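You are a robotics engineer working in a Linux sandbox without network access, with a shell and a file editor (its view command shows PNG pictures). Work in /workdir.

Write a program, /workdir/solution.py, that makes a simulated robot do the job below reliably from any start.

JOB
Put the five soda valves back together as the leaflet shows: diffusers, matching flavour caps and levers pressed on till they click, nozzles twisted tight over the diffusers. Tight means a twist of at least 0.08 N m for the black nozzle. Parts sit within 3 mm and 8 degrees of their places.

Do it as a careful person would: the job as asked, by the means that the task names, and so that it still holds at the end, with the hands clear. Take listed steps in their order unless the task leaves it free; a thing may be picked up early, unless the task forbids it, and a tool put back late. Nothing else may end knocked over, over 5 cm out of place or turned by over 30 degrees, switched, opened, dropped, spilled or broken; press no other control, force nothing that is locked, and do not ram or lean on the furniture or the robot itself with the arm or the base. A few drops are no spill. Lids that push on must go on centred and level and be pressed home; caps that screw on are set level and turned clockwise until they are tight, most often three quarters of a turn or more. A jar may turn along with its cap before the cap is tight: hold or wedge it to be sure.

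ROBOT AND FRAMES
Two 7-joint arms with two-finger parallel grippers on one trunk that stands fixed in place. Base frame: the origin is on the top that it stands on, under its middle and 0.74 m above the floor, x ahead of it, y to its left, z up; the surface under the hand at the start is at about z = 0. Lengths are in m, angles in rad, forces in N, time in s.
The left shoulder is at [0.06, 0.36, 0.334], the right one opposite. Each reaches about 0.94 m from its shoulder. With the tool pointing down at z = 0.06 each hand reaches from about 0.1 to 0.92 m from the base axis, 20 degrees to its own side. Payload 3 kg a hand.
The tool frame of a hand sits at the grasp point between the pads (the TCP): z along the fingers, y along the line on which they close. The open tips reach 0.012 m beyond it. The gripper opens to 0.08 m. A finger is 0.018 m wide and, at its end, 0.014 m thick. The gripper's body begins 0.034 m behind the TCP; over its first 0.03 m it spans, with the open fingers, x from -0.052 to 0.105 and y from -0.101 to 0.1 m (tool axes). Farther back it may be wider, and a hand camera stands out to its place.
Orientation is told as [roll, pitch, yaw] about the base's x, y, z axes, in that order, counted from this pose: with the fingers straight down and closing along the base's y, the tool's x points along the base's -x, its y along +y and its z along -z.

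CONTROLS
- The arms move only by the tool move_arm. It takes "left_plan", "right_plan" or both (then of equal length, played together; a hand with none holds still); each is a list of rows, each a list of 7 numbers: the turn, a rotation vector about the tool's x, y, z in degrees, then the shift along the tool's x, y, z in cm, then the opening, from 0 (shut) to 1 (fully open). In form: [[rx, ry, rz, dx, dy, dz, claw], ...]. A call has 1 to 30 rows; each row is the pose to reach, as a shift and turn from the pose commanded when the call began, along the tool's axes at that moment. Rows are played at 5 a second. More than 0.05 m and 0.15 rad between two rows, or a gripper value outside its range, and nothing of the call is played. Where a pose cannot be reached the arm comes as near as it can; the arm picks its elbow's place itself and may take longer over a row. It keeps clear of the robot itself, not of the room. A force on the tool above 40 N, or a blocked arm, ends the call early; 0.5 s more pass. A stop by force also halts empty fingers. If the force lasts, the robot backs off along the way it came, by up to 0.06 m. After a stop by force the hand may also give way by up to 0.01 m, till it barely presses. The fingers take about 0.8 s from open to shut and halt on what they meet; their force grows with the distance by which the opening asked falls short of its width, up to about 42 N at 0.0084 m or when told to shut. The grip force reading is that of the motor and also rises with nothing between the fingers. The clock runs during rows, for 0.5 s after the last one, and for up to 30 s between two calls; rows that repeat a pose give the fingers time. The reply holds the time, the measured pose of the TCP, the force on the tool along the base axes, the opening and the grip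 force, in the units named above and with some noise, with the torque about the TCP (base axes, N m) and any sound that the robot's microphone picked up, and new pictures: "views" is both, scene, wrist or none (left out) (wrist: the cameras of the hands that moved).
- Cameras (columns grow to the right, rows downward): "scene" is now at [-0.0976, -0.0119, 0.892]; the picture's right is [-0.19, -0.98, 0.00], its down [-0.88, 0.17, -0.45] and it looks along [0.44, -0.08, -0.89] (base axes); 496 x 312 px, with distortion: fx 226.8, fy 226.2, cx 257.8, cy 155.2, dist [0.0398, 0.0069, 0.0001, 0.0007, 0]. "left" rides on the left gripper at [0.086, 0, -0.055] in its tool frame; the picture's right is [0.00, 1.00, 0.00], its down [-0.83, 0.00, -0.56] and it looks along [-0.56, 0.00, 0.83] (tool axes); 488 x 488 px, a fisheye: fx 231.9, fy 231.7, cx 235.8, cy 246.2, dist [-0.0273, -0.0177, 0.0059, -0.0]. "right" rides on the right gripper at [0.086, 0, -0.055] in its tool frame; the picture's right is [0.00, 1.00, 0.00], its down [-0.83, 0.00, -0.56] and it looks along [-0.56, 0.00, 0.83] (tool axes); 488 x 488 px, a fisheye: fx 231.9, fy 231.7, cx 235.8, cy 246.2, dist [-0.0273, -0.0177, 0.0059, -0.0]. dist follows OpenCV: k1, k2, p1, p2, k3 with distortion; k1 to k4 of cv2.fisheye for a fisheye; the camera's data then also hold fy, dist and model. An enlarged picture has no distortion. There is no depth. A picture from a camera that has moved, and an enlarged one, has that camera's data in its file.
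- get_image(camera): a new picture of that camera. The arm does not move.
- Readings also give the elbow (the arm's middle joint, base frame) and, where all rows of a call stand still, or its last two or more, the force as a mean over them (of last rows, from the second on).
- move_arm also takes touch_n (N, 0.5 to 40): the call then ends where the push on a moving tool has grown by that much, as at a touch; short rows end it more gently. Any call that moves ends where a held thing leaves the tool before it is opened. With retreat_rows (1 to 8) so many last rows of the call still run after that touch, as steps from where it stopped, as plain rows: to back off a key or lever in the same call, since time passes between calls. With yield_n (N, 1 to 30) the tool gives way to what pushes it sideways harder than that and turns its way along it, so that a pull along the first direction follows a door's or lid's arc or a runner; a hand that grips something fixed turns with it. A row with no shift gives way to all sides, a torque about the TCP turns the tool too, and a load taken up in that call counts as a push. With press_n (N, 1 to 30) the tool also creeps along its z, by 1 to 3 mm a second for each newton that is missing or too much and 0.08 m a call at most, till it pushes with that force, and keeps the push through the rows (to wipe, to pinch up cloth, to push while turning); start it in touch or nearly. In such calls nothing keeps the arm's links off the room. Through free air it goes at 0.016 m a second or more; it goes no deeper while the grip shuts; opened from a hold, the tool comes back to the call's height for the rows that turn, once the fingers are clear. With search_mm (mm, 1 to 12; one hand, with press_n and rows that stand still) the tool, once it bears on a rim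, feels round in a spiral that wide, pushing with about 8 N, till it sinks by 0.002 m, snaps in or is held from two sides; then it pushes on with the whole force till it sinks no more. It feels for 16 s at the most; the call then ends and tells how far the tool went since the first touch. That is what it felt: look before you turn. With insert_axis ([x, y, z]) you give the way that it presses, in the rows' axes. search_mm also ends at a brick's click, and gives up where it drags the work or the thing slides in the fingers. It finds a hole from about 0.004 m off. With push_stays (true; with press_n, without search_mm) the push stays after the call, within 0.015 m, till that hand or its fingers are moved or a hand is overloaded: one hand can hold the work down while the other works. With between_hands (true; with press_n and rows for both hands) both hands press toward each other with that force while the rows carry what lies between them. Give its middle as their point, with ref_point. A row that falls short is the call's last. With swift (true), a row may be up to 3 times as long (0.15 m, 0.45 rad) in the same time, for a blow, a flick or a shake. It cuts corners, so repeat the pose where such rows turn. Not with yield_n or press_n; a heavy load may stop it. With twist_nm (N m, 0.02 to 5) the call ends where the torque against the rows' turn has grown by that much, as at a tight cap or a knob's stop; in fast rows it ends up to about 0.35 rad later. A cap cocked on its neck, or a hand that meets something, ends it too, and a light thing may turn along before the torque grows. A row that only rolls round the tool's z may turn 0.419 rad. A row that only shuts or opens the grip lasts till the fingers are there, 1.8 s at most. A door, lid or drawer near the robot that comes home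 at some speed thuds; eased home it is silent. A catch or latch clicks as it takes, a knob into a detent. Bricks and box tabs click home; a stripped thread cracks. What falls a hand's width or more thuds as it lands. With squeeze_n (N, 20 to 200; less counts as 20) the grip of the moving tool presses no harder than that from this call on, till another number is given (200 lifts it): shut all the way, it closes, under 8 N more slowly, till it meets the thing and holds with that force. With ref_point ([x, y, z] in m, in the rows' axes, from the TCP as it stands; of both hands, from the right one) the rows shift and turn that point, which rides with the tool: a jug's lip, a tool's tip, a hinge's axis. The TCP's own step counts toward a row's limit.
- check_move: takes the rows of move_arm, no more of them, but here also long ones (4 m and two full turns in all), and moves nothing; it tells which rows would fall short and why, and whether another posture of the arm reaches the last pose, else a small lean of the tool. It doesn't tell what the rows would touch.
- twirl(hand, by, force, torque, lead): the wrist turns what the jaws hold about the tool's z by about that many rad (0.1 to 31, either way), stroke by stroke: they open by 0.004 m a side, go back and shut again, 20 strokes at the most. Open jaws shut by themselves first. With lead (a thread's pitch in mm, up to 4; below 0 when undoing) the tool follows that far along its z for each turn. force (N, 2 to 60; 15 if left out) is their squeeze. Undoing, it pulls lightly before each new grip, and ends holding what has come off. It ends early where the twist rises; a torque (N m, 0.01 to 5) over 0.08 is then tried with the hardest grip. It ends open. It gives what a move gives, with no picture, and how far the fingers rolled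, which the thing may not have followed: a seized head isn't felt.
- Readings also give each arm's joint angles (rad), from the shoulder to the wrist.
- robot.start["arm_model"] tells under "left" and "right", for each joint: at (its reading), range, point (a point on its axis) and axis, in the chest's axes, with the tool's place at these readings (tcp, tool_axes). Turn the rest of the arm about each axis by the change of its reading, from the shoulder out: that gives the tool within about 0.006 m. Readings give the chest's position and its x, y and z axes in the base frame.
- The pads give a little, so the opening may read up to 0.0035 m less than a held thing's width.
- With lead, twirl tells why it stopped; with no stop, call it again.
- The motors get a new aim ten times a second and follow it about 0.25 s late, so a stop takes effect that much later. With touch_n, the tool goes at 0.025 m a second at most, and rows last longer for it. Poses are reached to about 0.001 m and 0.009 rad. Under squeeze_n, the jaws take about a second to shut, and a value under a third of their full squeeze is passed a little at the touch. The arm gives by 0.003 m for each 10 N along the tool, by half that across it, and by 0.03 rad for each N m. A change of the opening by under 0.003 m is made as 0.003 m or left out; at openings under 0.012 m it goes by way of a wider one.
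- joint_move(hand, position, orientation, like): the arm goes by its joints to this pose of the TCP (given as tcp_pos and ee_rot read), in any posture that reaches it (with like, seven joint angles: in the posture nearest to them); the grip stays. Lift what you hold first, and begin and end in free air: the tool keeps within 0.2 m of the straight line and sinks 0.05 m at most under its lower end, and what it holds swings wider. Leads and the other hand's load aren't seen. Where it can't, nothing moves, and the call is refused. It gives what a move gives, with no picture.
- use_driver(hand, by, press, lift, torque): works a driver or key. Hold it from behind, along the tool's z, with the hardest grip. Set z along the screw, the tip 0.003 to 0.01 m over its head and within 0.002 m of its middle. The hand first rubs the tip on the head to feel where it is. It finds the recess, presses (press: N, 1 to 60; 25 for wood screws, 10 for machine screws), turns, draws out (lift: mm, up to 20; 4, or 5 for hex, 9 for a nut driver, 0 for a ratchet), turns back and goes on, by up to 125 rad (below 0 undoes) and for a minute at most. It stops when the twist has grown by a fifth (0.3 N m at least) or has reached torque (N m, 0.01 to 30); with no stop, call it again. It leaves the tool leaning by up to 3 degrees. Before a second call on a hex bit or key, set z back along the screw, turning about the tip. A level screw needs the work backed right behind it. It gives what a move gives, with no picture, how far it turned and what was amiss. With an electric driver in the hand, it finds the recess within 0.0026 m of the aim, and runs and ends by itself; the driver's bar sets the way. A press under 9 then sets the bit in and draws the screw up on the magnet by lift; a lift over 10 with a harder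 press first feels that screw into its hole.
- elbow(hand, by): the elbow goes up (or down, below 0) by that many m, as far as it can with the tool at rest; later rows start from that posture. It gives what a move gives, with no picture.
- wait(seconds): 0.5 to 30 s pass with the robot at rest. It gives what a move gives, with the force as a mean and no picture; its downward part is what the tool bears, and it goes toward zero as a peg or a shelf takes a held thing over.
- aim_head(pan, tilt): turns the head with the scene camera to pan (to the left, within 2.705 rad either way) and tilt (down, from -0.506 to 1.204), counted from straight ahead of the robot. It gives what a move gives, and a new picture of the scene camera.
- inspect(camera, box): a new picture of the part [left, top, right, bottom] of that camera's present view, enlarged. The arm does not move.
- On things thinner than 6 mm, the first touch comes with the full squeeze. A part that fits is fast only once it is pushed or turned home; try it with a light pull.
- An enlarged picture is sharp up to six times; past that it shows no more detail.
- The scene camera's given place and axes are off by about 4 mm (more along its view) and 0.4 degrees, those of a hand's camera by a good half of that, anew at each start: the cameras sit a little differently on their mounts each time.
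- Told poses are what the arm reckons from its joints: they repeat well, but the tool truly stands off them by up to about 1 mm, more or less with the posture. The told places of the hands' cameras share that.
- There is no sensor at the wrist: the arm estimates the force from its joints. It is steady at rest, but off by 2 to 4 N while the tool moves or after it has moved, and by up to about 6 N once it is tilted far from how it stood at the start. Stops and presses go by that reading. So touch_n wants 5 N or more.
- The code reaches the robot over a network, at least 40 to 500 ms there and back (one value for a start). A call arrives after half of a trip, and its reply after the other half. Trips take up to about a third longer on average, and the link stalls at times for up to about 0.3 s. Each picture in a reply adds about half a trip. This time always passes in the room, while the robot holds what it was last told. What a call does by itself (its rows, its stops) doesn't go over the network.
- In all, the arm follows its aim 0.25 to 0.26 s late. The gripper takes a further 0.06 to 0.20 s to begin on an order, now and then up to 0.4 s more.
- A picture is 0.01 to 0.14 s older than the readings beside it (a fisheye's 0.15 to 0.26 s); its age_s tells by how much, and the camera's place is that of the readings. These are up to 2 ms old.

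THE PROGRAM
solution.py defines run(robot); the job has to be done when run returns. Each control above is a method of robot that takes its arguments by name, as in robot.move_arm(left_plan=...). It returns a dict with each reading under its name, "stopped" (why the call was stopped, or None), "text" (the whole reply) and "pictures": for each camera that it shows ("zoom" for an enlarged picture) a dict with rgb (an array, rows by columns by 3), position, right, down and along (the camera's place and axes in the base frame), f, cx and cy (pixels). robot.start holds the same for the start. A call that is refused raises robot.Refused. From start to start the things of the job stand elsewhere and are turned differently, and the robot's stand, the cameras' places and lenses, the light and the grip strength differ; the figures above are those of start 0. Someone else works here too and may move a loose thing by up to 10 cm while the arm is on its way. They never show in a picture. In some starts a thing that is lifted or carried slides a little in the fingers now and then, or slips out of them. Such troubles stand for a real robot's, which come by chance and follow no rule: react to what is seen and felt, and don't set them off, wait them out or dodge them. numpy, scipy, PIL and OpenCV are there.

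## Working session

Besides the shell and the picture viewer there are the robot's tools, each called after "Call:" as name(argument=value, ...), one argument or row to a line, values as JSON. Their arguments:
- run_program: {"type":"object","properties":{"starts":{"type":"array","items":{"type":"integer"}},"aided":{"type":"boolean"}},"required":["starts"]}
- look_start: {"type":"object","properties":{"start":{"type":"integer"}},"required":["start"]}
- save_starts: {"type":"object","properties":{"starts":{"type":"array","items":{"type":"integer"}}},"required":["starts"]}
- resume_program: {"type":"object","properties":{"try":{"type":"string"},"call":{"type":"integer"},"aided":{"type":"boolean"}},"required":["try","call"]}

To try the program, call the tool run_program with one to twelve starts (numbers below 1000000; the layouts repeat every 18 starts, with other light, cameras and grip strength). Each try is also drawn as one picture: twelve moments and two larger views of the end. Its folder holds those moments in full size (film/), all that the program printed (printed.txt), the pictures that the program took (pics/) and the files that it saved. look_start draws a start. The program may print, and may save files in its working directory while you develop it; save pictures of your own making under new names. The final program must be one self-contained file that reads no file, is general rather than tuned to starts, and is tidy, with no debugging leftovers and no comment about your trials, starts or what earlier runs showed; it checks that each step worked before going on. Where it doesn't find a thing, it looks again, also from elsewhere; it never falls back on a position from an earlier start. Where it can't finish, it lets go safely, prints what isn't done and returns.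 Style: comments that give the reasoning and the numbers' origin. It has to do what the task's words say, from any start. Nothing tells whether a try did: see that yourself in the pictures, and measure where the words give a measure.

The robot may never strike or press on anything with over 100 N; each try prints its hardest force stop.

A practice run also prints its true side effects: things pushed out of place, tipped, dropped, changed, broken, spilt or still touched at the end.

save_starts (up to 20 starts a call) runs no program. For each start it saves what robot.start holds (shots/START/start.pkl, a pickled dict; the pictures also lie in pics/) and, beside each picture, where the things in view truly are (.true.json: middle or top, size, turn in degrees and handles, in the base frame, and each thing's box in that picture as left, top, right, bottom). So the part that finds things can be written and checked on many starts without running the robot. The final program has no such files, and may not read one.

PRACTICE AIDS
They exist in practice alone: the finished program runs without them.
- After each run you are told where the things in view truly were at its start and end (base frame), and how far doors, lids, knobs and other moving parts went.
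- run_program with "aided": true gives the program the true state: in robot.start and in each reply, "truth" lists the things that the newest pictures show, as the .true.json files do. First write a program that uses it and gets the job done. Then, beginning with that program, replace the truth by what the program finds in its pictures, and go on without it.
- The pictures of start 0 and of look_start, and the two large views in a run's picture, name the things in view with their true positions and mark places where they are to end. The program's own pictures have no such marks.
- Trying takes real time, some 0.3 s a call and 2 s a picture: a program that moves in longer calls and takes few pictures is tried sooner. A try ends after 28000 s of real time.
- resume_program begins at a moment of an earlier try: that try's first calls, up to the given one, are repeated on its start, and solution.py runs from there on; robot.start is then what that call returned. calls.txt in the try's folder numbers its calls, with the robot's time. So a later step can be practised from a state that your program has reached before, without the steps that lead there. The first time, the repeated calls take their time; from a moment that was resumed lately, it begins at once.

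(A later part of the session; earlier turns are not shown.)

```bash
cd /workdir; ls; ls src tools; wc -l src/*; cat /tmp/plansim.txt | tail -45
```

```text
pics
runs
shots
solution.py
src
start0
tools
src:
a_model.py
b_vision.py
c_arm.py
d_plan.py
e_job.py
z_debug.py

tools:
base.py
build.sh
dev.py
ed.py
fits.py
lay.pkl
map.py
mont.py
plansim.py
surv.py
tr.sh
why.py
  338 src/a_model.py
  394 src/b_vision.py
  237 src/c_arm.py
  246 src/d_plan.py
  276 src/e_job.py
   68 src/z_debug.py
 1559 total
(18, 20, 88, ['cap rp24+2', 'cap rp40+3'])
(19, 20, 88, ['noz lp48+0'])
(20, 20, 160, ['dif lp32+3', 'noz lp56+3R', 'cap rp24+2'])
(21, 20, 150, ['dif lp40+3', 'dif lp40+3', 'noz rp48+0', 'cap rp32+3', 'cap rp32+3'])
(22, 20, 122, ['cap rp24+2', 'cap rp40+3', 'cap rp48+3'])
(23, 20, 483, ['dif lp32+3', 'cap rp24+2', 'FAIL cap[([0.211, -0.226], [0.58, -0.36])]'])
(24, 20, 99, ['dif rp40+3', 'cap rp32+3'])
(25, 20, 93, ['noz lp56+3R', 'cap rp56+6R', 'dif rp32+3', 'dif lp32+3'])
(26, 20, 111, ['cap rp56+6R', 'dif rp32+3', 'noz rp48+0', 'cap rp32+3', 'cap rp32+3'])
(27, 20, 83, ['dif rp24+2', 'dif lp40+3', 'noz lp32+0', 'cap lp24+2', 'cap rp40+3'])
(28, 20, 75, ['dif lp56+6R', 'dif lp24+2'])
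(29, 20, 101, ['cap rp56+6R', 'dif lp24+2', 'cap rp40+3'])
(30, 20, 82, ['noz rp40+0', 'cap rp24+2'])
(31, 20, 68, ['dif rp24+2', 'cap rp32+3'])
(32, 20, 110, ['cap rp56+6R', 'cap lp0+0R', 'dif lp32+3', 'cap rp40+3', 'cap rp8+1R'])
(33, 20, 76, ['dif rp56+6R', 'noz lp24+0', 'cap rp24+2', 'cap rp24+2'])
(34, 20, 89, ['dif lp40+3', 'dif lp48+3', 'cap lp40+3', 'cap rp32+3'])
(35, 20, 104, ['dif lp32+3', 'dif rp-16+7', 'noz lp32+0R', 'dif lp40+3', 'noz lp48+0'])
(36, 20, 68, ['cap rp24+2', 'cap rp48+3'])
(37, 20, 99, ['dif rp32+3', 'noz lp48+0', 'cap lp24+2', 'cap lp32+3', 'cap rp48+3R'])
(38, 20, 62, ['dif lp32+3', 'dif lp40+3', 'cap lp40+3', 'cap rp24+2'])
```

```bash
cd /workdir; cat src/a_model.py
```

```text
"""Put five soda valves together in the leaflet's order: diffusers, nozzles, caps, levers.

The hand cameras map the table from above and are calibrated on the block's coloured rings.
Each part is measured from close by before it is gripped, again in the fingers just before it
is fitted, and a last time on its seat. Hand, grip and way are chosen against a model of all
that stands around. One arm works at a time while the other waits high above its shoulder.

Lengths are in m and angles in rad, in the base frame unless said otherwise.
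"""
import copy
import itertools
from contextlib import suppress
from dataclasses import dataclass, replace
from functools import cache, cached_property

import cv2
import numpy as np
from scipy.optimize import least_squares, linear_sum_assignment
from scipy.spatial.transform import Rotation

UP = np.array([0.0, 0.0, 1.0])


class Setback(Exception):
    """A step did not work; the job takes a new look and goes on from what it sees."""


class Barred(Setback):
    """The arm cannot go that way, and nothing has been touched."""


# ---------------------------------------------------------------------------------- geometry

def about_z(angle):
    c, s = np.cos(angle), np.sin(angle)
    return np.array([[c, -s, 0], [s, c, 0], [0, 0, 1]])


def about_y(angle):
    c, s = np.cos(angle), np.sin(angle)
    return np.array([[c, 0, s], [0, 1, 0], [-s, 0, c]])


def unit(vectors):
    return vectors / (np.linalg.norm(vectors, axis=-1, keepdims=True) + 1e-12)


def heading(vector):
    return np.arctan2(vector[1], vector[0])


@dataclass(frozen=True, eq=False)
class Frame:
    """A place and three axes (the columns)."""
    origin: np.ndarray
    axes: np.ndarray

    def __matmul__(self, inner):
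        return Frame(self.outward(inner.origin), self.axes @ inner.axes)

    def outward(self, points):
        return np.asarray(points) @ self.axes.T + self.origin

    def inward(self, points):
        return (np.asarray(points) - self.origin) @ self.axes

    def inverse(self):
        return Frame(-self.origin @ self.axes, self.axes.T)


def level(x=0.0, y=0.0, z=0.0, yaw=0.0):
    return Frame(np.array([x, y, z], float), about_z(yaw))


def tilted(angle):
    return Frame(np.zeros(3), about_y(angle))


@dataclass(frozen=True, eq=False)
class Solid:
    """A box about a frame. Rounding its z edges fully makes it a cylinder."""
    frame: Frame
    half: np.ndarray
    margin: float = 0.0         # how far to keep off it, by how well its place is known
    rounding: float = 0.0

    def within(self, frame):
        return replace(self, frame=frame @ self.frame)

    def distance(self, points):
        over = np.abs(self.frame.inward(points)) - self.half
        flat = over[:, :2] + self.rounding
        side = np.hypot(*np.maximum(flat, 0).T) + np.minimum(flat.max(1), 0) - self.rounding
        both = np.stack([side, over[:, 2]])
        return np.hypot(*np.maximum(both, 0)) + np.minimum(both.max(0), 0)

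    def box_corners(self, grow=0.0):
        return self.frame.outward(list(itertools.product((-1, 1), repeat=3)) * (self.half + grow))

    @cached_property
    def bounds(self):
        return self.box_corners().min(0), self.box_corners().max(0)

    def corners(self, grow=0.0):
        angles = np.radians(np.arange(15, 360, 30))
        rim = np.c_[np.cos(angles), np.sin(angles)]
        rim = np.sign(rim) * (self.half[:2] - self.rounding) + rim * (self.rounding + grow)
        return self.frame.outward([[*xy, z] for xy in rim for z in (-self.half[2], self.half[2])])

    def skin(self, spacing):
        ticks = [np.linspace(-1, 1, int(2 * h / spacing) + 2) for h in self.half]
        lattice = np.stack(np.meshgrid(*ticks), -1).reshape(-1, 3)
        return self.frame.outward(lattice[np.abs(lattice).max(1) == 1] * self.half)


def box(xs, ys, zs, margin=0.0):
    spans = np.array([xs, ys, zs], float)
    return Solid(level(*spans.mean(1)), np.ptp(spans, axis=1) / 2, margin)


def cylinder(x, y, radius, zs, margin=0.0):
    half = np.array([radius, radius, (zs[1] - zs[0]) / 2])
    return Solid(level(x, y, np.mean(zs)), half, margin, radius)


# Edges are arrays of points along them, each row with its direction: x, y, z, dx, dy, dz.

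ALL_ROUND = np.linspace(0, 2 * np.pi, 40, endpoint=False)


def circle_edge(radius, z, angles=ALL_ROUND):
    c, s = np.cos(angles), np.sin(angles)
    return np.c_[radius * c, radius * s, np.full_like(c, z), -s, c, 0 * c]


def line_edge(start, end, spacing=0.002):
    start, way = np.asarray(start), np.subtract(end, start)
    count = max(2, int(np.linalg.norm(way) / spacing))
    shares = (np.arange(count) + 0.5) / count
    return np.c_[start + shares[:, None] * way, np.tile(unit(way), (count, 1))]


def turned_edges(profile, eye):
    """The edges that a convex turned shape, given as (z, radius) pairs, shows to the eye."""
    away, bearing = np.hypot(eye[0], eye[1]), heading(eye)
    angles = ALL_ROUND
    edges, facing = [], [np.full(len(angles), eye[2] < profile[0][0])]
    for (z0, r0), (z1, r1) in itertools.pairwise(profile):
        graze = (r0 + (r1 - r0) * (eye[2] - z0) / (z1 - z0)) / away
        facing.append(np.cos(angles - bearing) > graze)
        if abs(graze) < 1:
            for angle in bearing + np.arccos(graze) * np.array([-1, 1]):
                edges.append(line_edge(about_z(angle) @ [r0, 0, z0], about_z(angle) @ [r1, 0, z1]))
    facing.append(np.full(len(angles), eye[2] > profile[-1][0]))
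    for k, (z, radius) in enumerate(profile):
        # The rims at the ends are sharp; a bend in between shows only where it is the outline.
        sharp = k in (0, len(profile) - 1)
        shown = facing[k] | facing[k + 1] if sharp else facing[k] ^ facing[k + 1]
        edges.append(circle_edge(radius, z, angles[shown]))
    return np.vstack(edges)


def box_outline(solid, eye, rounding):
    """The rounded edges of a box between a face that the eye sees and one that it does not."""
    edges, core, own_eye = [], solid.half - rounding, solid.frame.inward(eye)
    for along, first, second in itertools.product(range(3), (-1, 1), (-1, 1)):
        a, b = (along + 1) % 3, (along + 2) % 3
        if (own_eye[a] * first > core[a]) != (own_eye[b] * second > core[b]):
            middle, way = np.zeros(3), np.eye(3)[along] * core
            middle[a], middle[b] = first * core[a], second * core[b]
            out = unit(np.cross(way, own_eye - middle))
            middle += rounding * out * np.sign(out @ middle)
            # Short edges get as many points as long ones: they alone tell a lengthwise shift.
            edges.append(line_edge(*solid.frame.outward([middle - way, middle + way]), core[along] / 6))
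    return np.vstack(edges)


def in_sight(points, eye, solids):
    """Which of the points none of the solids hides from the eye."""
    steps = np.arange(0.003, 0.1, 0.003)
    rays = (points[:, None] + unit(eye - points)[:, None] * steps[:, None]).reshape(-1, 3)
    free = np.ones(len(rays), bool)
    for solid in solids:
        free &= solid.distance(rays) > 0
    return free.reshape(len(points), -1).all(1)


# ------------------------------------------------------------------------ the things of the job
# All sizes were measured in enlarged pictures from the calibrated hand cameras. A part's frame
# lies in the middle of its foot, with z toward its top; a lever's x runs along its paddle.

@dataclass(frozen=True, eq=False)
class Kind:
    name: str
    radius: float
    height: float
    grip: float             # where the TCP holds it, above its foot
    row: float              # its seat's place on the valve, behind the pin
    mouth: float            # the height at which its foot meets the pin, boss, stud or slot
    seat: float             # the height of its foot when it is home
    profile: tuple = ()     # the turned body, as (z, radius)


BLOCK_TOP = 0.050
VALVE_PITCH = 0.068
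RING_RADIUS = 0.0168
DIFFUSER = Kind('diffuser', 0.009, 0.022, 0.015, 0.0, 0.067, 0.056, ((0, 0.009), (0.0168, 0.009)))
NOZZLE = Kind('nozzle', 0.017, 0.043, 0.018, 0.0, 0.056, BLOCK_TOP,
              ((0, 0.0166), (0.026, 0.0166), (0.043, 0.0125)))
CAP = Kind('cap', 0.012, 0.017, 0.015, -0.052, 0.059, BLOCK_TOP, ((0, 0.012), (0.016, 0.012)))
LEVER = Kind('lever', 0.014, 0.088, 0.072, 0.052, 0.066, BLOCK_TOP)
ORDER = (DIFFUSER, NOZZLE, CAP, LEVER)      # the leaflet's
DIFFUSER_NUB = ((0.017, 0.0055), (0.0197, 0.0055), (0.0222, 0.0035))
NOZZLE_BORE = 0.0095
LEVER_BOXES = (box((-0.006, 0.006), (-0.0022, 0.0022), (0, 0.053)),
               box((-0.014, 0.014), (-0.0038, 0.0038), (0.053, 0.088)))
LEVER_ROUNDINGS = (0.0008, 0.0024)
RACK_HALF = (0.05, 0.085)
RACK_TOP = 0.006
RACK_SOCKETS = ((-0.03, 0.06), (-0.03, 0.0), (-0.03, -0.06), (0.03, 0.03), (0.03, -0.03))
LEAFLET_WIDTH, LEAFLET_LENGTH, LEAFLET_LEAN = 0.42, 0.31, np.radians(25)
# Hue (degrees) and strength of the flavours' colours; see misfits().
FLAVOURS = {'red': (0, 1.1), 'orange': (-30, 1.55), 'brown': (-17, 0.2),
            'green': (-138, 0.8), 'blue': (105, 0.9)}
TABLE_TINT = (0.73, 1.0, 1.3)       # the pale blue top against white things, in linear light


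@dataclass(frozen=True, eq=False)
class Part:
    kind: Kind
    colour: str
    frame: Frame

    def within(self, frame):
        return replace(self, frame=frame @ self.frame)

    @property
    def name(self):
        return f'{self.colour} {self.kind.name}'

    @property
    def middle(self):
        return self.frame.outward(UP * self.kind.height / 2)

    @property
    def axis(self):
        return self.frame.axes[:, 2]

    @property
    def bottom(self):
        return self.corners()[:, 2].min()

    @property
    def width(self):
        """Along y, which in the tool's frame is the line on which the fingers close."""
        return np.ptp(self.corners()[:, 1]) if self.kind is LEVER else 2 * self.kind.radius

    def corners(self):
        return np.vstack([solid.corners() for solid in self.solids()])

    def solids(self, margin=0.0):
        kind = self.kind
        shapes = LEVER_BOXES if kind is LEVER else [cylinder(0, 0, kind.radius, (0, kind.height))]
        return [replace(shape, margin=margin).within(self.frame) for shape in shapes]

    def edges(self, eye, screens=()):
        """The edges that it shows to the eye past the screens, in its own frame."""
        own_eye = self.frame.inward(eye)
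        if self.kind is LEVER:
            stem, paddle = map(box_outline, LEVER_BOXES, [own_eye] * 2, LEVER_ROUNDINGS)
            edges = np.vstack([stem[in_sight(stem[:, :3], own_eye, LEVER_BOXES[1:])], paddle])
        else:
            edges = turned_edges(self.kind.profile, own_eye)
        if self.kind is DIFFUSER:
            nub = turned_edges(DIFFUSER_NUB, own_eye)[::3]
            body = cylinder(0, 0, DIFFUSER.radius, (0, DIFFUSER_NUB[0][0]))
            edges = np.vstack([edges, nub[in_sight(nub[:, :3], own_eye, [body])]])
        if self.kind is NOZZLE and own_eye[2] > NOZZLE.height:
            edges = np.vstack([edges, circle_edge(NOZZLE_BORE, NOZZLE.height)])
        return edges[in_sight(self.frame.outward(edges[:, :3]), eye, screens)]


def seat_of(kind, valve):
    """A part's home in the block's frame, which lies on the table under the middle pin."""
    return level(kind.row, (valve - 2) * VALVE_PITCH, kind.seat, np.pi / 2)


def block_solids():
    solids = [box((-0.078, 0.078), (-0.193, 0.193), (0, 0.004), 0.001),
              box((-0.070, 0.070), (-0.168, 0.168), (0, BLOCK_TOP), 0.001)]
    for y in np.arange(-2, 3) * VALVE_PITCH:
        solids += [cylinder(CAP.row, y, 0.006, (BLOCK_TOP, CAP.mouth), 0.001),
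                   cylinder(0, y, 0.0122, (BLOCK_TOP, NOZZLE.mouth), 0.001),
                   cylinder(0, y, 0.003, (BLOCK_TOP, DIFFUSER.mouth), 0.003),
                   box((0.046, 0.057), (y - 0.0095, y + 0.0095), (BLOCK_TOP, LEVER.mouth), 0.002)]
    return solids


def rack_solids():
    x, y = np.add(RACK_HALF, 0.003)     # its place is known to about that
    return [box((-x, x), (-y, y), (0, RACK_TOP), 0.001)] + [
        box((x - 0.007, x + 0.007), (y - 0.011, y + 0.011), (0, 0.026), 0.004)
        for x, y in RACK_SOCKETS]


def leaflet_solids():
    """The sheet and the room for its prop; the frame lies in the middle of the lower edge."""
    ys = (-LEAFLET_WIDTH / 2, LEAFLET_WIDTH / 2)
    sheet = box((0, 0.01), ys, (0, LEAFLET_LENGTH), 0.012)
    return [sheet.within(tilted(LEAFLET_LEAN)),
            box((0.05, 0.17), ys, (0, 0.09), 0.008), box((0.09, 0.16), ys, (0, 0.18), 0.008)]


def robot_solids():
    """The head's post and the arms' feet, with the room that the robot itself keeps round them."""
    solids = [cylinder(0, 0, 0.06, (0, 0.15), 0.005), cylinder(0, 0, 0.04, (0, 0.55), 0.005)]
    for y in (-0.36, 0.36):
        solids += [cylinder(0.06, y, 0.099, (0, 0.14)), cylinder(0.06, y, 0.078, (0, 0.40))]
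    return solids


HAND_IN_VIEW = 7        # so many of the hand's solids show in its own camera


def hand_solids(gap):
    """The hand in its tool frame: from the data sheet and from pictures of it from the side."""
    solids = []
    for side in (-1, 1):
        # A finger: the pad, then two steps for the crank that leads outward behind it.
        for inner, outer, zs in ((0, 0.014, (-0.011, 0.0115)), (0.009, 0.020, (-0.019, -0.011)),
                                 (0.012, 0.026, (-0.035, -0.019))):
            solids.append(box((-0.0095, 0.0095), side * (gap / 2 + np.array([inner, outer])), zs))
    camera = Solid(Frame(np.array([0.092, 0, -0.068]), about_y(-0.6)), np.full(3, 0.0135))
    return solids + [box((-0.022, 0.022), (-0.102, 0.102), (-0.060, -0.0345)),
                     box((-0.032, 0.032), (-0.104, 0.104), (-0.155, -0.060)),
                     box((-0.053, -0.028), (-0.018, 0.018), (-0.087, -0.046)),
                     box((0.030, 0.080), (-0.006, 0.006), (-0.100, -0.072)), camera]
```

```bash
cd /workdir; cat src/c_arm.py
```

```text
# ----------------------------------------------------------------------------------- the arms

FULL_GAP = 0.08
ROW_SHIFT, ROW_TURN = 0.04, 0.135       # a little under what one row may hold
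# From the arm model. The elbow stands beside the axes of upper arm and forearm, and the wrist
# behind the TCP and beside the tool's axis.
UPPER_ARM, FOREARM, ELBOW_ASIDE, WRIST_BACK, WRIST_ASIDE = 0.316, 0.384, 0.0825, 0.207, 0.088


def tool_axes(yaw, pitch=0.0):
    """Fingers down. A pitch above 0 tilts them toward the camera's side and lifts the camera."""
    return about_z(yaw) @ np.diag([-1.0, 1.0, -1.0]) @ about_y(pitch)


def raised(frame, height):
    return level(z=height) @ frame


def backed(tool, length):
    return tool @ level(z=-length)


def turn_of(axes):
    return Rotation.from_matrix(axes).as_rotvec()


def rows_needed(start, end):
    step = start.inverse() @ end
    return max(np.linalg.norm(step.origin) / ROW_SHIFT, np.linalg.norm(turn_of(step.axes)) / ROW_TURN)


def shares(count):
    return np.linspace(0, 1, int(count) + 2)[1:]


class Arm:
    def __init__(self, robot, name):
        self.robot, self.name = robot, name
        self.side = 1 if name == 'left' else -1
        model = robot.start['arm_model'][name]
        self.shoulder = np.add(robot.start['chest position'], model['point'][0])
        self.senses = np.resize([-self.side, 1], 7)     # the two arms count their turns mirrored
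        # Some of each range is kept in hand, and elbow and wrist are never stretched straight.
        low, high = np.transpose(model['range'])
        spare = np.array([0.3, 0.1, 0.1, 0.015, 0.2, 0.1, 0.12])
        self.ranges = np.maximum(low + spare, [-np.inf, -np.inf, -np.inf, 0.9, -np.inf, 0.2, -np.inf]), high - spare
        # From here its camera sees its half of the table, and the other arm passes underneath.
        self.rest = Frame(self.shoulder + [0.25, 0, 0.286], tool_axes(0, np.radians(22)))
        self.reading = robot.start
        self.opening = FULL_GAP
        self.trim = np.zeros(6)
        self.clicks = 0
        self.first_tool = self.tool
        self.load = None        # the part in the fingers, in the tool's frame
        self.barred = []        # poses that it has failed to get to

    @property
    def tool(self):
        turn = Rotation.from_euler('xyz', self.reading[f'{self.name}_ee_rot']).as_matrix()
        return Frame(np.array(self.reading[f'{self.name}_tcp_pos']), turn @ tool_axes(0))

    @property
    def angles(self):
        return np.array(self.reading[f'{self.name}_joint angles'])

    @property
    def gap(self):
        return self.reading[f'{self.name}_finger_gap']

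    @property
    def held(self):
        return self.load.within(self.tool)

    @property
    def resting(self):
        return np.linalg.norm(self.tool.origin - self.rest.origin) < 0.01

    # Where it can go

    def links(self, angles):
        """The frames of elbow, wrist and tool for these joint angles."""
        bearing, lean, swivel, bend, twist, nod, roll = angles * self.senses
        elbow = (level(*self.shoulder, bearing) @ tilted(lean)
                 @ level(0, 0, UPPER_ARM, swivel) @ level(ELBOW_ASIDE) @ tilted(bend))
        wrist = elbow @ level(-ELBOW_ASIDE, 0, FOREARM, twist) @ tilted(nod)
        return elbow, wrist, wrist @ level(-WRIST_ASIDE, 0, WRIST_BACK, roll)

    def posture(self, tool):
        """The joint angles that reach a pose with the elbow straight up, or None."""
        upper, fore = np.hypot([UPPER_ARM, FOREARM], ELBOW_ASIDE)
        upper_kink, fore_kink = np.arctan2(ELBOW_ASIDE, [UPPER_ARM, FOREARM])
        flange, z = backed(tool, WRIST_BACK).origin - self.shoulder, tool.axes[:, 2]
        wrist, forearm = flange, flange * [1, 1, 0]
        for _ in range(12):
            # The wrist stands on the side from which the forearm comes, and that depends on it.
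            before, wrist = wrist, flange - WRIST_ASIDE * unit(forearm - (forearm @ z) * z)
            length = np.linalg.norm(wrist)
            if not 0.1 < length < upper + fore:
                return None
            at_shoulder = np.arccos((upper ** 2 + length ** 2 - fore ** 2) / (2 * upper * length))
            lean = np.arccos(wrist[2] / length) - at_shoulder - upper_kink
            bend = np.arccos((length ** 2 - upper ** 2 - fore ** 2) / (2 * upper * fore)) + upper_kink + fore_kink
            axes = about_z(heading(wrist)) @ about_y(lean + bend)
            forearm = axes[:, 2]
            if np.linalg.norm(wrist - before) < 0.0003:
                hand = axes.T @ tool.axes
                angles = self.senses * [heading(wrist), lean, 0, bend, heading(hand[:, 2]),
                                        np.arccos(hand[2, 2]), np.arctan2(hand[2, 1], -hand[2, 0])]
                low, high = self.ranges
                angles = low + (angles - low) % (2 * np.pi)
                return angles if (angles < high).all() else None
        return None

    def was_barred_from(self, tool):
        return any(rows_needed(tool, other) < 0.5 for other in self.barred)

    def posture_above(self, tool, height):
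        """Over a pose; at the ends of the arm's reach, a little farther out or in."""
        out = unit((tool.origin - self.shoulder)[:2])
        postures = (self.posture(level(*shift * out, max(height - tool.origin[2], 0)) @ tool)
                    for shift in (0, 0.02, -0.02, 0.05, -0.05, -0.1))
        return next((angles for angles in postures if angles is not None), None)

    def ways(self, goal):
        """Lists of postures that lead up, across and down to a pose, the lowest way first. The
        hand turns on the way across or, where there is no room for that, before or after it."""
        for height in (0.0, 0.13, 0.17, 0.24, 0.33, 0.42):
            up, down = self.posture_above(self.tool, height), self.posture_above(goal, height)
            if up is not None and down is not None:
                for turn in (up, np.r_[up[:6], down[6]], np.r_[down[:6], up[6]]):
                    yield [self.angles, up, turn, down, self.posture(goal)]

    def rows(self, way):
        steps = [self.tool.inverse() @ pose for pose in way]
        return {f'{self.name}_plan': [
            np.r_[np.degrees(turn_of(step.axes)), 100 * step.origin, self.opening / FULL_GAP].tolist()
            for step in steps]}

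    def accepts(self, way):
        """The robot's own verdict, which also knows its body and the other arm."""
        return 'fall short' not in self.robot.check_move(**self.rows(way))['text']

    # Moving

    def call(self, control, **arguments):
        try:
            self.reading = control(**arguments)
        except self.robot.Refused as refusal:
            raise Barred(f'the {self.name} arm refused: {refusal}') from refusal
        self.clicks += any(sound in str(self.reading.get('heard')) for sound in ('snap', 'click'))
        if self.load and self.gap < 0.002:
            lost, self.load = self.load, None
            raise Setback(f'the {lost.name} slipped out of the fingers')
        return self.reading

    def swing(self, postures, goal):
        """Go by the joints. Along rows the elbow would wander outward as the hand turns."""
        stops = []
        for start, end in itertools.pairwise(postures):
            change = np.abs(end - start)
            if change.max() > 0.04:
                # In legs of 0.8 rad the tool stays as near the straight line as the control demands.
                stops += [start + share * (end - start) for share in shares(change[:4].max() / 0.8)]
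        stops = [postures[0], *stops[:-1], postures[-1]]
        for start, end in itertools.pairwise(stops):
            tool = goal if end is stops[-1] else self.links(end)[2]
            orientation = Rotation.from_matrix(tool.axes @ tool_axes(0)).as_euler('xyz')
            try:
                self.call(self.robot.joint_move, hand=self.name, position=tool.origin.tolist(),
                          orientation=orientation.tolist(), like=end.tolist())
            except Barred:
                self.dodge(start, end, tool)
            if self.reading['stopped']:
                raise Setback(self.reading['stopped'])
        # The arm follows 0.25 s late, and a picture is as much older than its readings.
        self.call(self.robot.wait, seconds=0.5)

    def dodge(self, start, end, tool):
        """Go a leg by rows after all: close to the robot's body, the elbow has to give way."""
        count = (np.abs(end - start) * [20, 20, 8, 15, 8, 8, 8]).sum()
        way = [self.links(start + share * (end - start))[2] for share in shares(count)[:-1]] + [tool]
        for first in range(0, len(way), 28):
            if not self.accepts(way[first:first + 28]):
                raise Barred(f'the {self.name} arm would meet the robot')
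            self.follow(way[first:first + 28])

    def play(self, way, **options):
        return self.call(self.robot.move_arm, **self.rows(way), **options)

    def follow(self, way, **options):
        """A row at rest ends a way, so that the reading tells where the next one begins."""
        reply = self.play(way + way[-1:], **options)
        if reply['stopped'] or np.linalg.norm(self.tool.origin - way[-1].origin) > 0.005:
            raise Setback(reply['stopped'] or f'the {self.name} arm fell short')

    def move(self, goal, **options):
        """Go straight to a pose."""
        start = self.tool
        step = start.inverse() @ goal
        self.follow([start @ Frame(s * step.origin, Rotation.from_rotvec(s * turn_of(step.axes)).as_matrix())
                     for s in shares(rows_needed(start, goal))], **options)

    def settle(self, goal, **options):
        """One move ends up to about 1 mm off; moving by what is left gets nearer."""
        for _ in range(3):
            self.move(goal, **options)
            if np.hypot(*(self.tool.origin - goal.origin)[:2]) < 0.0005:
                break

    def set_fingers(self, opening):
        self.opening = opening
        self.play([self.tool])

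    def press(self, force, rows=4, **options):
        """Push straight down, however the hand is tilted."""
        down = (-self.tool.axes[2]).tolist()
        return self.play(rows * [self.tool], press_n=force, insert_axis=down, **options)

    # Looking

    def picture(self, data):
        # The pads give, so the fingers stand a little wider than the reading says.
        hand = [solid.within(self.tool) for solid in hand_solids(self.gap + 0.001)]
        return Picture(data, self.trim, hand[:HAND_IN_VIEW])

    def look(self):
        return self.picture(self.robot.get_image(camera=self.name)['pictures'][self.name])

    def enlarge(self, points):
        """The camera rides on the hand, so its very first view serves to aim an enlarged one."""
        wide = Picture(self.robot.start['pictures'][self.name])
        points = self.first_tool.outward(self.tool.inward(points))
        return self.picture(enlarged(self.robot, self.name, wide, points))

    def close_up(self, part, around):
        return self.enlarge(np.vstack([solid.box_corners(around) for solid in part.solids()]))
```

```bash
cd /workdir; cat src/d_plan.py
```

```text
# ----------------------------------------------------------------------------------- planning

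LIFT = 0.03             # frees a part from its pin or socket; the rack's, at 0.02, are the deepest
TIP_CLEARANCE = 0.003
SPARE = 0.01            # by which the open fingers stand wider than a part


@dataclass(frozen=True, order=True)
class Hold:
    """A way to hold a part. Leaning and high holds get at parts that stand hard by other things."""
    cost: float
    pitch: float        # degrees
    rise: float = 0.0   # how much higher than usual the fingers grip
    short: float = 0.0  # and how far short of the part's axis


HOLDS = sorted(Hold(abs(pitch - 1) / 16 + rise / 0.003, pitch, rise)
               for pitch in range(-16, 49, 8) for rise in (0, 0.003, 0.007))
# These take a part with the pads' corners only, which does for moving it to a better place.
SLIGHT_HOLDS = [Hold(6, -24), Hold(6, -32), Hold(6, 56, short=0.004), Hold(8, 56, short=0.008),
                *(Hold(8, pitch, 0.0095) for pitch in range(-16, 41, 8))]


class Scene:
    """What stands where."""

    def __init__(self, table, block, rack, leaflet):
        self.table, self.block, self.rack, self.leaflet = table, block, rack, leaflet
        self.flavours = []      # of the valves
        self.loose = []
        self.doubted = []       # loose parts that a close look did not bear out
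        self.fitted = {}        # by kind and valve

    def seat(self, kind, valve):
        return self.block @ seat_of(kind, valve)

    def open_valves(self, kind):
        return [valve for valve in range(5) if (kind, valve) not in self.fitted]

    def seats_for(self, part):
        return {valve: self.seat(part.kind, valve) for valve in self.open_valves(part.kind)
                if part.kind is not CAP or self.flavours[valve] == part.colour}

    def wanted(self, kind):
        """The surest of the loose parts, and no more of them than there are seats for."""
        parts = []
        for part in self.loose:
            if (part.kind is kind and sum(p.name == part.name for p in parts) < len(self.seats_for(part))
                    and all(np.linalg.norm(p.middle - part.middle) > 0.008 for p in self.doubted)):
                parts.append(part)
        return parts

    def things(self, without=None):
        placed = ((self.block, block_solids()), (self.rack, rack_solids()),
                  (self.leaflet, leaflet_solids()), (level(), robot_solids()))
        things = [solid.within(frame) for frame, solids in placed for solid in solids]
        for parts, margin in ((self.fitted.values(), 0.002), (self.loose, 0.004)):
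            things += [solid for part in parts if part is not without for solid in part.solids(margin)]
        return things

    def obstacles(self, without=None):
        """The things, the table, and walls: what stands beyond the table's rim is not known."""
        (_, right), (back, left) = self.table
        wide, low = (-2, 2), (-2, 0.35)
        # High up there is at least the room that the resting arms take.
        return self.things(without) + [
            box(wide, wide, (-1, 0), 0.001), box((back, 2), wide, wide, 0.01),
            box(wide, (left, 2), low, 0.01), box(wide, (max(left, 0.5), 2), wide, 0.01),
            box(wide, (-2, right), low, 0.01), box(wide, (-2, min(right, -0.5)), wide, 0.01)]

    def after(self, kind):
        """The scene as it will be when all parts up to this kind are on the block."""
        later, done = copy.copy(self), ORDER[:ORDER.index(kind) + 1]
        later.fitted = {seat: Part(seat[0], '', self.seat(*seat)) for seat in itertools.product(done, range(5))}
        later.loose = [part for part in self.loose if part.kind is LEVER]
        return later


@cache
def hand_skin(gap):
    """Points all over the hand, closer together on its smaller solids."""
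    return np.vstack([solid.skin(np.clip(0.5 * solid.half.min(), 0.005, 0.012))
                      for solid in hand_solids(gap)])


def crowding(arm, angles, gap, obstacles, load=None):
    """How near a posture comes to the obstacles: 0 in the open, infinite if it cannot be taken."""
    if angles is None:
        return np.inf
    elbow, wrist, tool = arm.links(angles)
    carried = [solid.corners() for solid in load.solids()] if load else []
    skin = tool.outward(np.vstack([hand_skin(round(gap, 3)), *carried]))
    # Balls of 0.065 cover the housings of the wrist and the forearm.
    balls = np.vstack([tool.outward(np.outer([-0.16, -0.21, -0.26], UP)), np.linspace(wrist.origin, elbow.origin, 8)])
    points, radii = np.vstack([skin, balls]), np.repeat([0, 0.065], [len(skin), len(balls)])
    low, high = (points - radii[:, None]).min(0) - 0.03, (points + radii[:, None]).max(0) + 0.03
    bottoms = points[:, 2] - radii - 0.03
    # This near to the other arm's shoulder, the robot often refuses to go.
    total = 3.0 * (np.hypot(*(balls - arm.shoulder * [1, -1, 1])[:, :2].T).min() < 0.22)
    for solid in obstacles:
        if (solid.bounds[0] < high).all() and (solid.bounds[1] > low).all():
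            near = bottoms < solid.bounds[1][2]
            room = (solid.distance(points[near]) - radii[near]).min() - solid.margin
            if room < 0:
                return np.inf
            total += np.exp(-room / 0.005)
    return total


def is_clear(arm, postures, obstacles):
    """Whether a way is free, tried in steps that move the hand by 0.02 at the most."""
    gap = max(arm.gap, arm.opening)
    return all(crowding(arm, start + share * (end - start), gap, obstacles, arm.load) < np.inf
               for start, end in itertools.pairwise(postures)
               for share in shares((np.abs(end - start) * [35, 35, 5, 25, 12, 12, 6]).max()))


def hover(tool):
    """Where the hand comes from and leaves to. From there its camera has the part in full view."""
    return backed(raised(tool, LIFT), 0.035)


def turned(tool, centre, count):
    """A pose swung round an upright axis in equal steps."""
    return [level(*centre, yaw) @ level(*-centre) @ tool
            for yaw in np.linspace(0, 2 * np.pi, count, endpoint=False)]


def ranked(arm, tools, width, obstacles):
    """The poses in which the arm can grip or let go of a thing this wide, the best first, and
    the cost of the best. If it may, the camera stays on the robot's side, where the rings are."""
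    def cost(tool):
        total = np.inf if arm.was_barred_from(tool) else 0.1 * tool.axes[0, 0]
        for pose, gap in ((tool, width + SPARE), (tool, width),
                          (raised(tool, LIFT), width + SPARE), (hover(tool), width + SPARE)):
            if total < np.inf:
                total += crowding(arm, arm.posture(pose), gap, obstacles) / 2
        return total

    costs = np.array([cost(tool) for tool in tools])
    return [tools[k] for k in costs.argsort() if costs[k] < np.inf], costs.min()


def grips(part, hold):
    """Lists of poses to grip a part in. Those of one list all hold it in the same way."""
    yaw = heading(part.frame.axes[:, 0]) if part.kind is LEVER else 0.0
    point = part.frame.outward(UP * (part.kind.grip + hold.rise))
    tool = Frame(point + about_z(yaw)[:, 0] * hold.short, tool_axes(yaw, np.radians(hold.pitch)))
    # A leaning hand dips with a corner.
    lowest = tool.outward(hand_skin(0))[:, 2].min()
    tool = raised(tool, max(part.bottom + TIP_CLEARANCE - lowest, 0))
    return [[tool] for tool in turned(tool, point, 2)] if part.kind is LEVER else [turned(tool, point, 36)]


def can_grip(scene, arms, part):
    obstacles = scene.obstacles(without=part)
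    return any(ranked(arm, tools, part.width, obstacles)[0]
               for hold in HOLDS for tools in grips(part, hold) for arm in arms)


def placings(load, target):
    """The poses that put a held part there. A lever stays the way round that it was in the rack."""
    return turned(target @ load.frame.inverse(), target.origin, 1 if load.kind is LEVER else 24)


@dataclass
class Transfer:
    cost: float
    arm: Arm
    part: Part
    grips: list
    target: Frame
    valve: int | None = None


def transfers(scene, arms, part, hold, targets):
    """All ways to bring a part in one hold to one of the targets, which are listed by valve."""
    obstacles = scene.obstacles(without=part)
    for arm, tools in itertools.product(arms, grips(part, hold)):
        load = part.within(tools[0].inverse())
        tools, grip_cost = ranked(arm, tools, load.width, obstacles)
        for valve, target in targets.items() if tools else ():
            places, cost = ranked(arm, placings(load, target), load.width, obstacles)
            if places:
                yield Transfer(hold.cost + grip_cost + cost, arm, part, tools, target, valve)


def best_transfer(scene, arms, part, holds, targets):
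    best = None
    for hold in holds:
        if best and best.cost < hold.cost + 1.5:     # table and seat alone make up about 1.5
            break
        best = min(filter(None, [best, *transfers(scene, arms, part, hold, targets)]),
                   key=lambda transfer: transfer.cost, default=None)
    return best


def free_spots(scene, arms, part):
    """Places on the table with room all round, the roomiest first; one in the reach of both
    hands comes before one that only one hand reaches."""
    (_, right), (back, left) = scene.table
    points = np.array(list(itertools.product(np.arange(0.1, back, 0.03), np.arange(right, left, 0.03), [0.05])))
    room = np.min([solid.distance(points - 0.04 * UP) for solid in scene.obstacles(without=part)
                   if solid.bounds[1][2] > 0], axis=0)
    hands = np.array([sum(arm.posture(Frame(point + 0.07 * UP, tool_axes(0))) is not None for arm in arms)
                      for point in points])
    order = np.argsort(-np.minimum(room, 0.15) - 0.05 * hands)
    return [level(*points[k, :2]) for k in order if hands[k] and room[k] > 0.05]


def relocation(scene, arms, part):
    """A transfer to a free spot from which the part can go on to its seat."""
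    spots = (spot for spot in free_spots(scene, arms, part)[:30]
             if any(transfers(scene, arms, replace(part, frame=spot), HOLDS[0], scene.seats_for(part))))
    steps = (best_transfer(scene, arms, part, HOLDS + SLIGHT_HOLDS, {None: spot}) for spot in itertools.islice(spots, 2))
    return next(filter(None, steps), None)


def straight_to_a_seat(scene, arms, parts):
    """A transfer of the part that is easiest to get at."""
    for hold in HOLDS:
        found = [t for part in parts for t in transfers(scene, arms, part, hold, scene.seats_for(part))]
        if found:
            # The valve that the fewest parts can get to is served before they are used up.
            first = min(found, key=lambda t: (len({o.part for o in found if o.valve == t.valve}), t.cost))
            return best_transfer(scene, arms, first.part, HOLDS, {first.valve: first.target})
    return None


def plan(scene, arms, kind):
    """The next transfer on the way to getting all parts of a kind on, or None."""
    def options():
        # Parts that would be out of reach when their turn comes are moved while there is room.
        for later in (DIFFUSER, NOZZLE, CAP):
            yield from (relocation(scene, arms, part) for part in scene.wanted(later)
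                        if not can_grip(scene.after(later), arms, part))
        parts = scene.wanted(kind)
        yield straight_to_a_seat(scene, arms, parts)
        # What is left has to change hands, or is hemmed in by a neighbour.
        movable = [part for other in (DIFFUSER, NOZZLE, CAP) for part in scene.wanted(other)]
        apart = {other: min((np.linalg.norm(other.middle - part.middle) for part in parts), default=1)
                 for other in movable}
        yield from (relocation(scene, arms, other) for other in sorted(apart, key=apart.get) if apart[other] < 0.12)

    return next(filter(None, options()), None)
```

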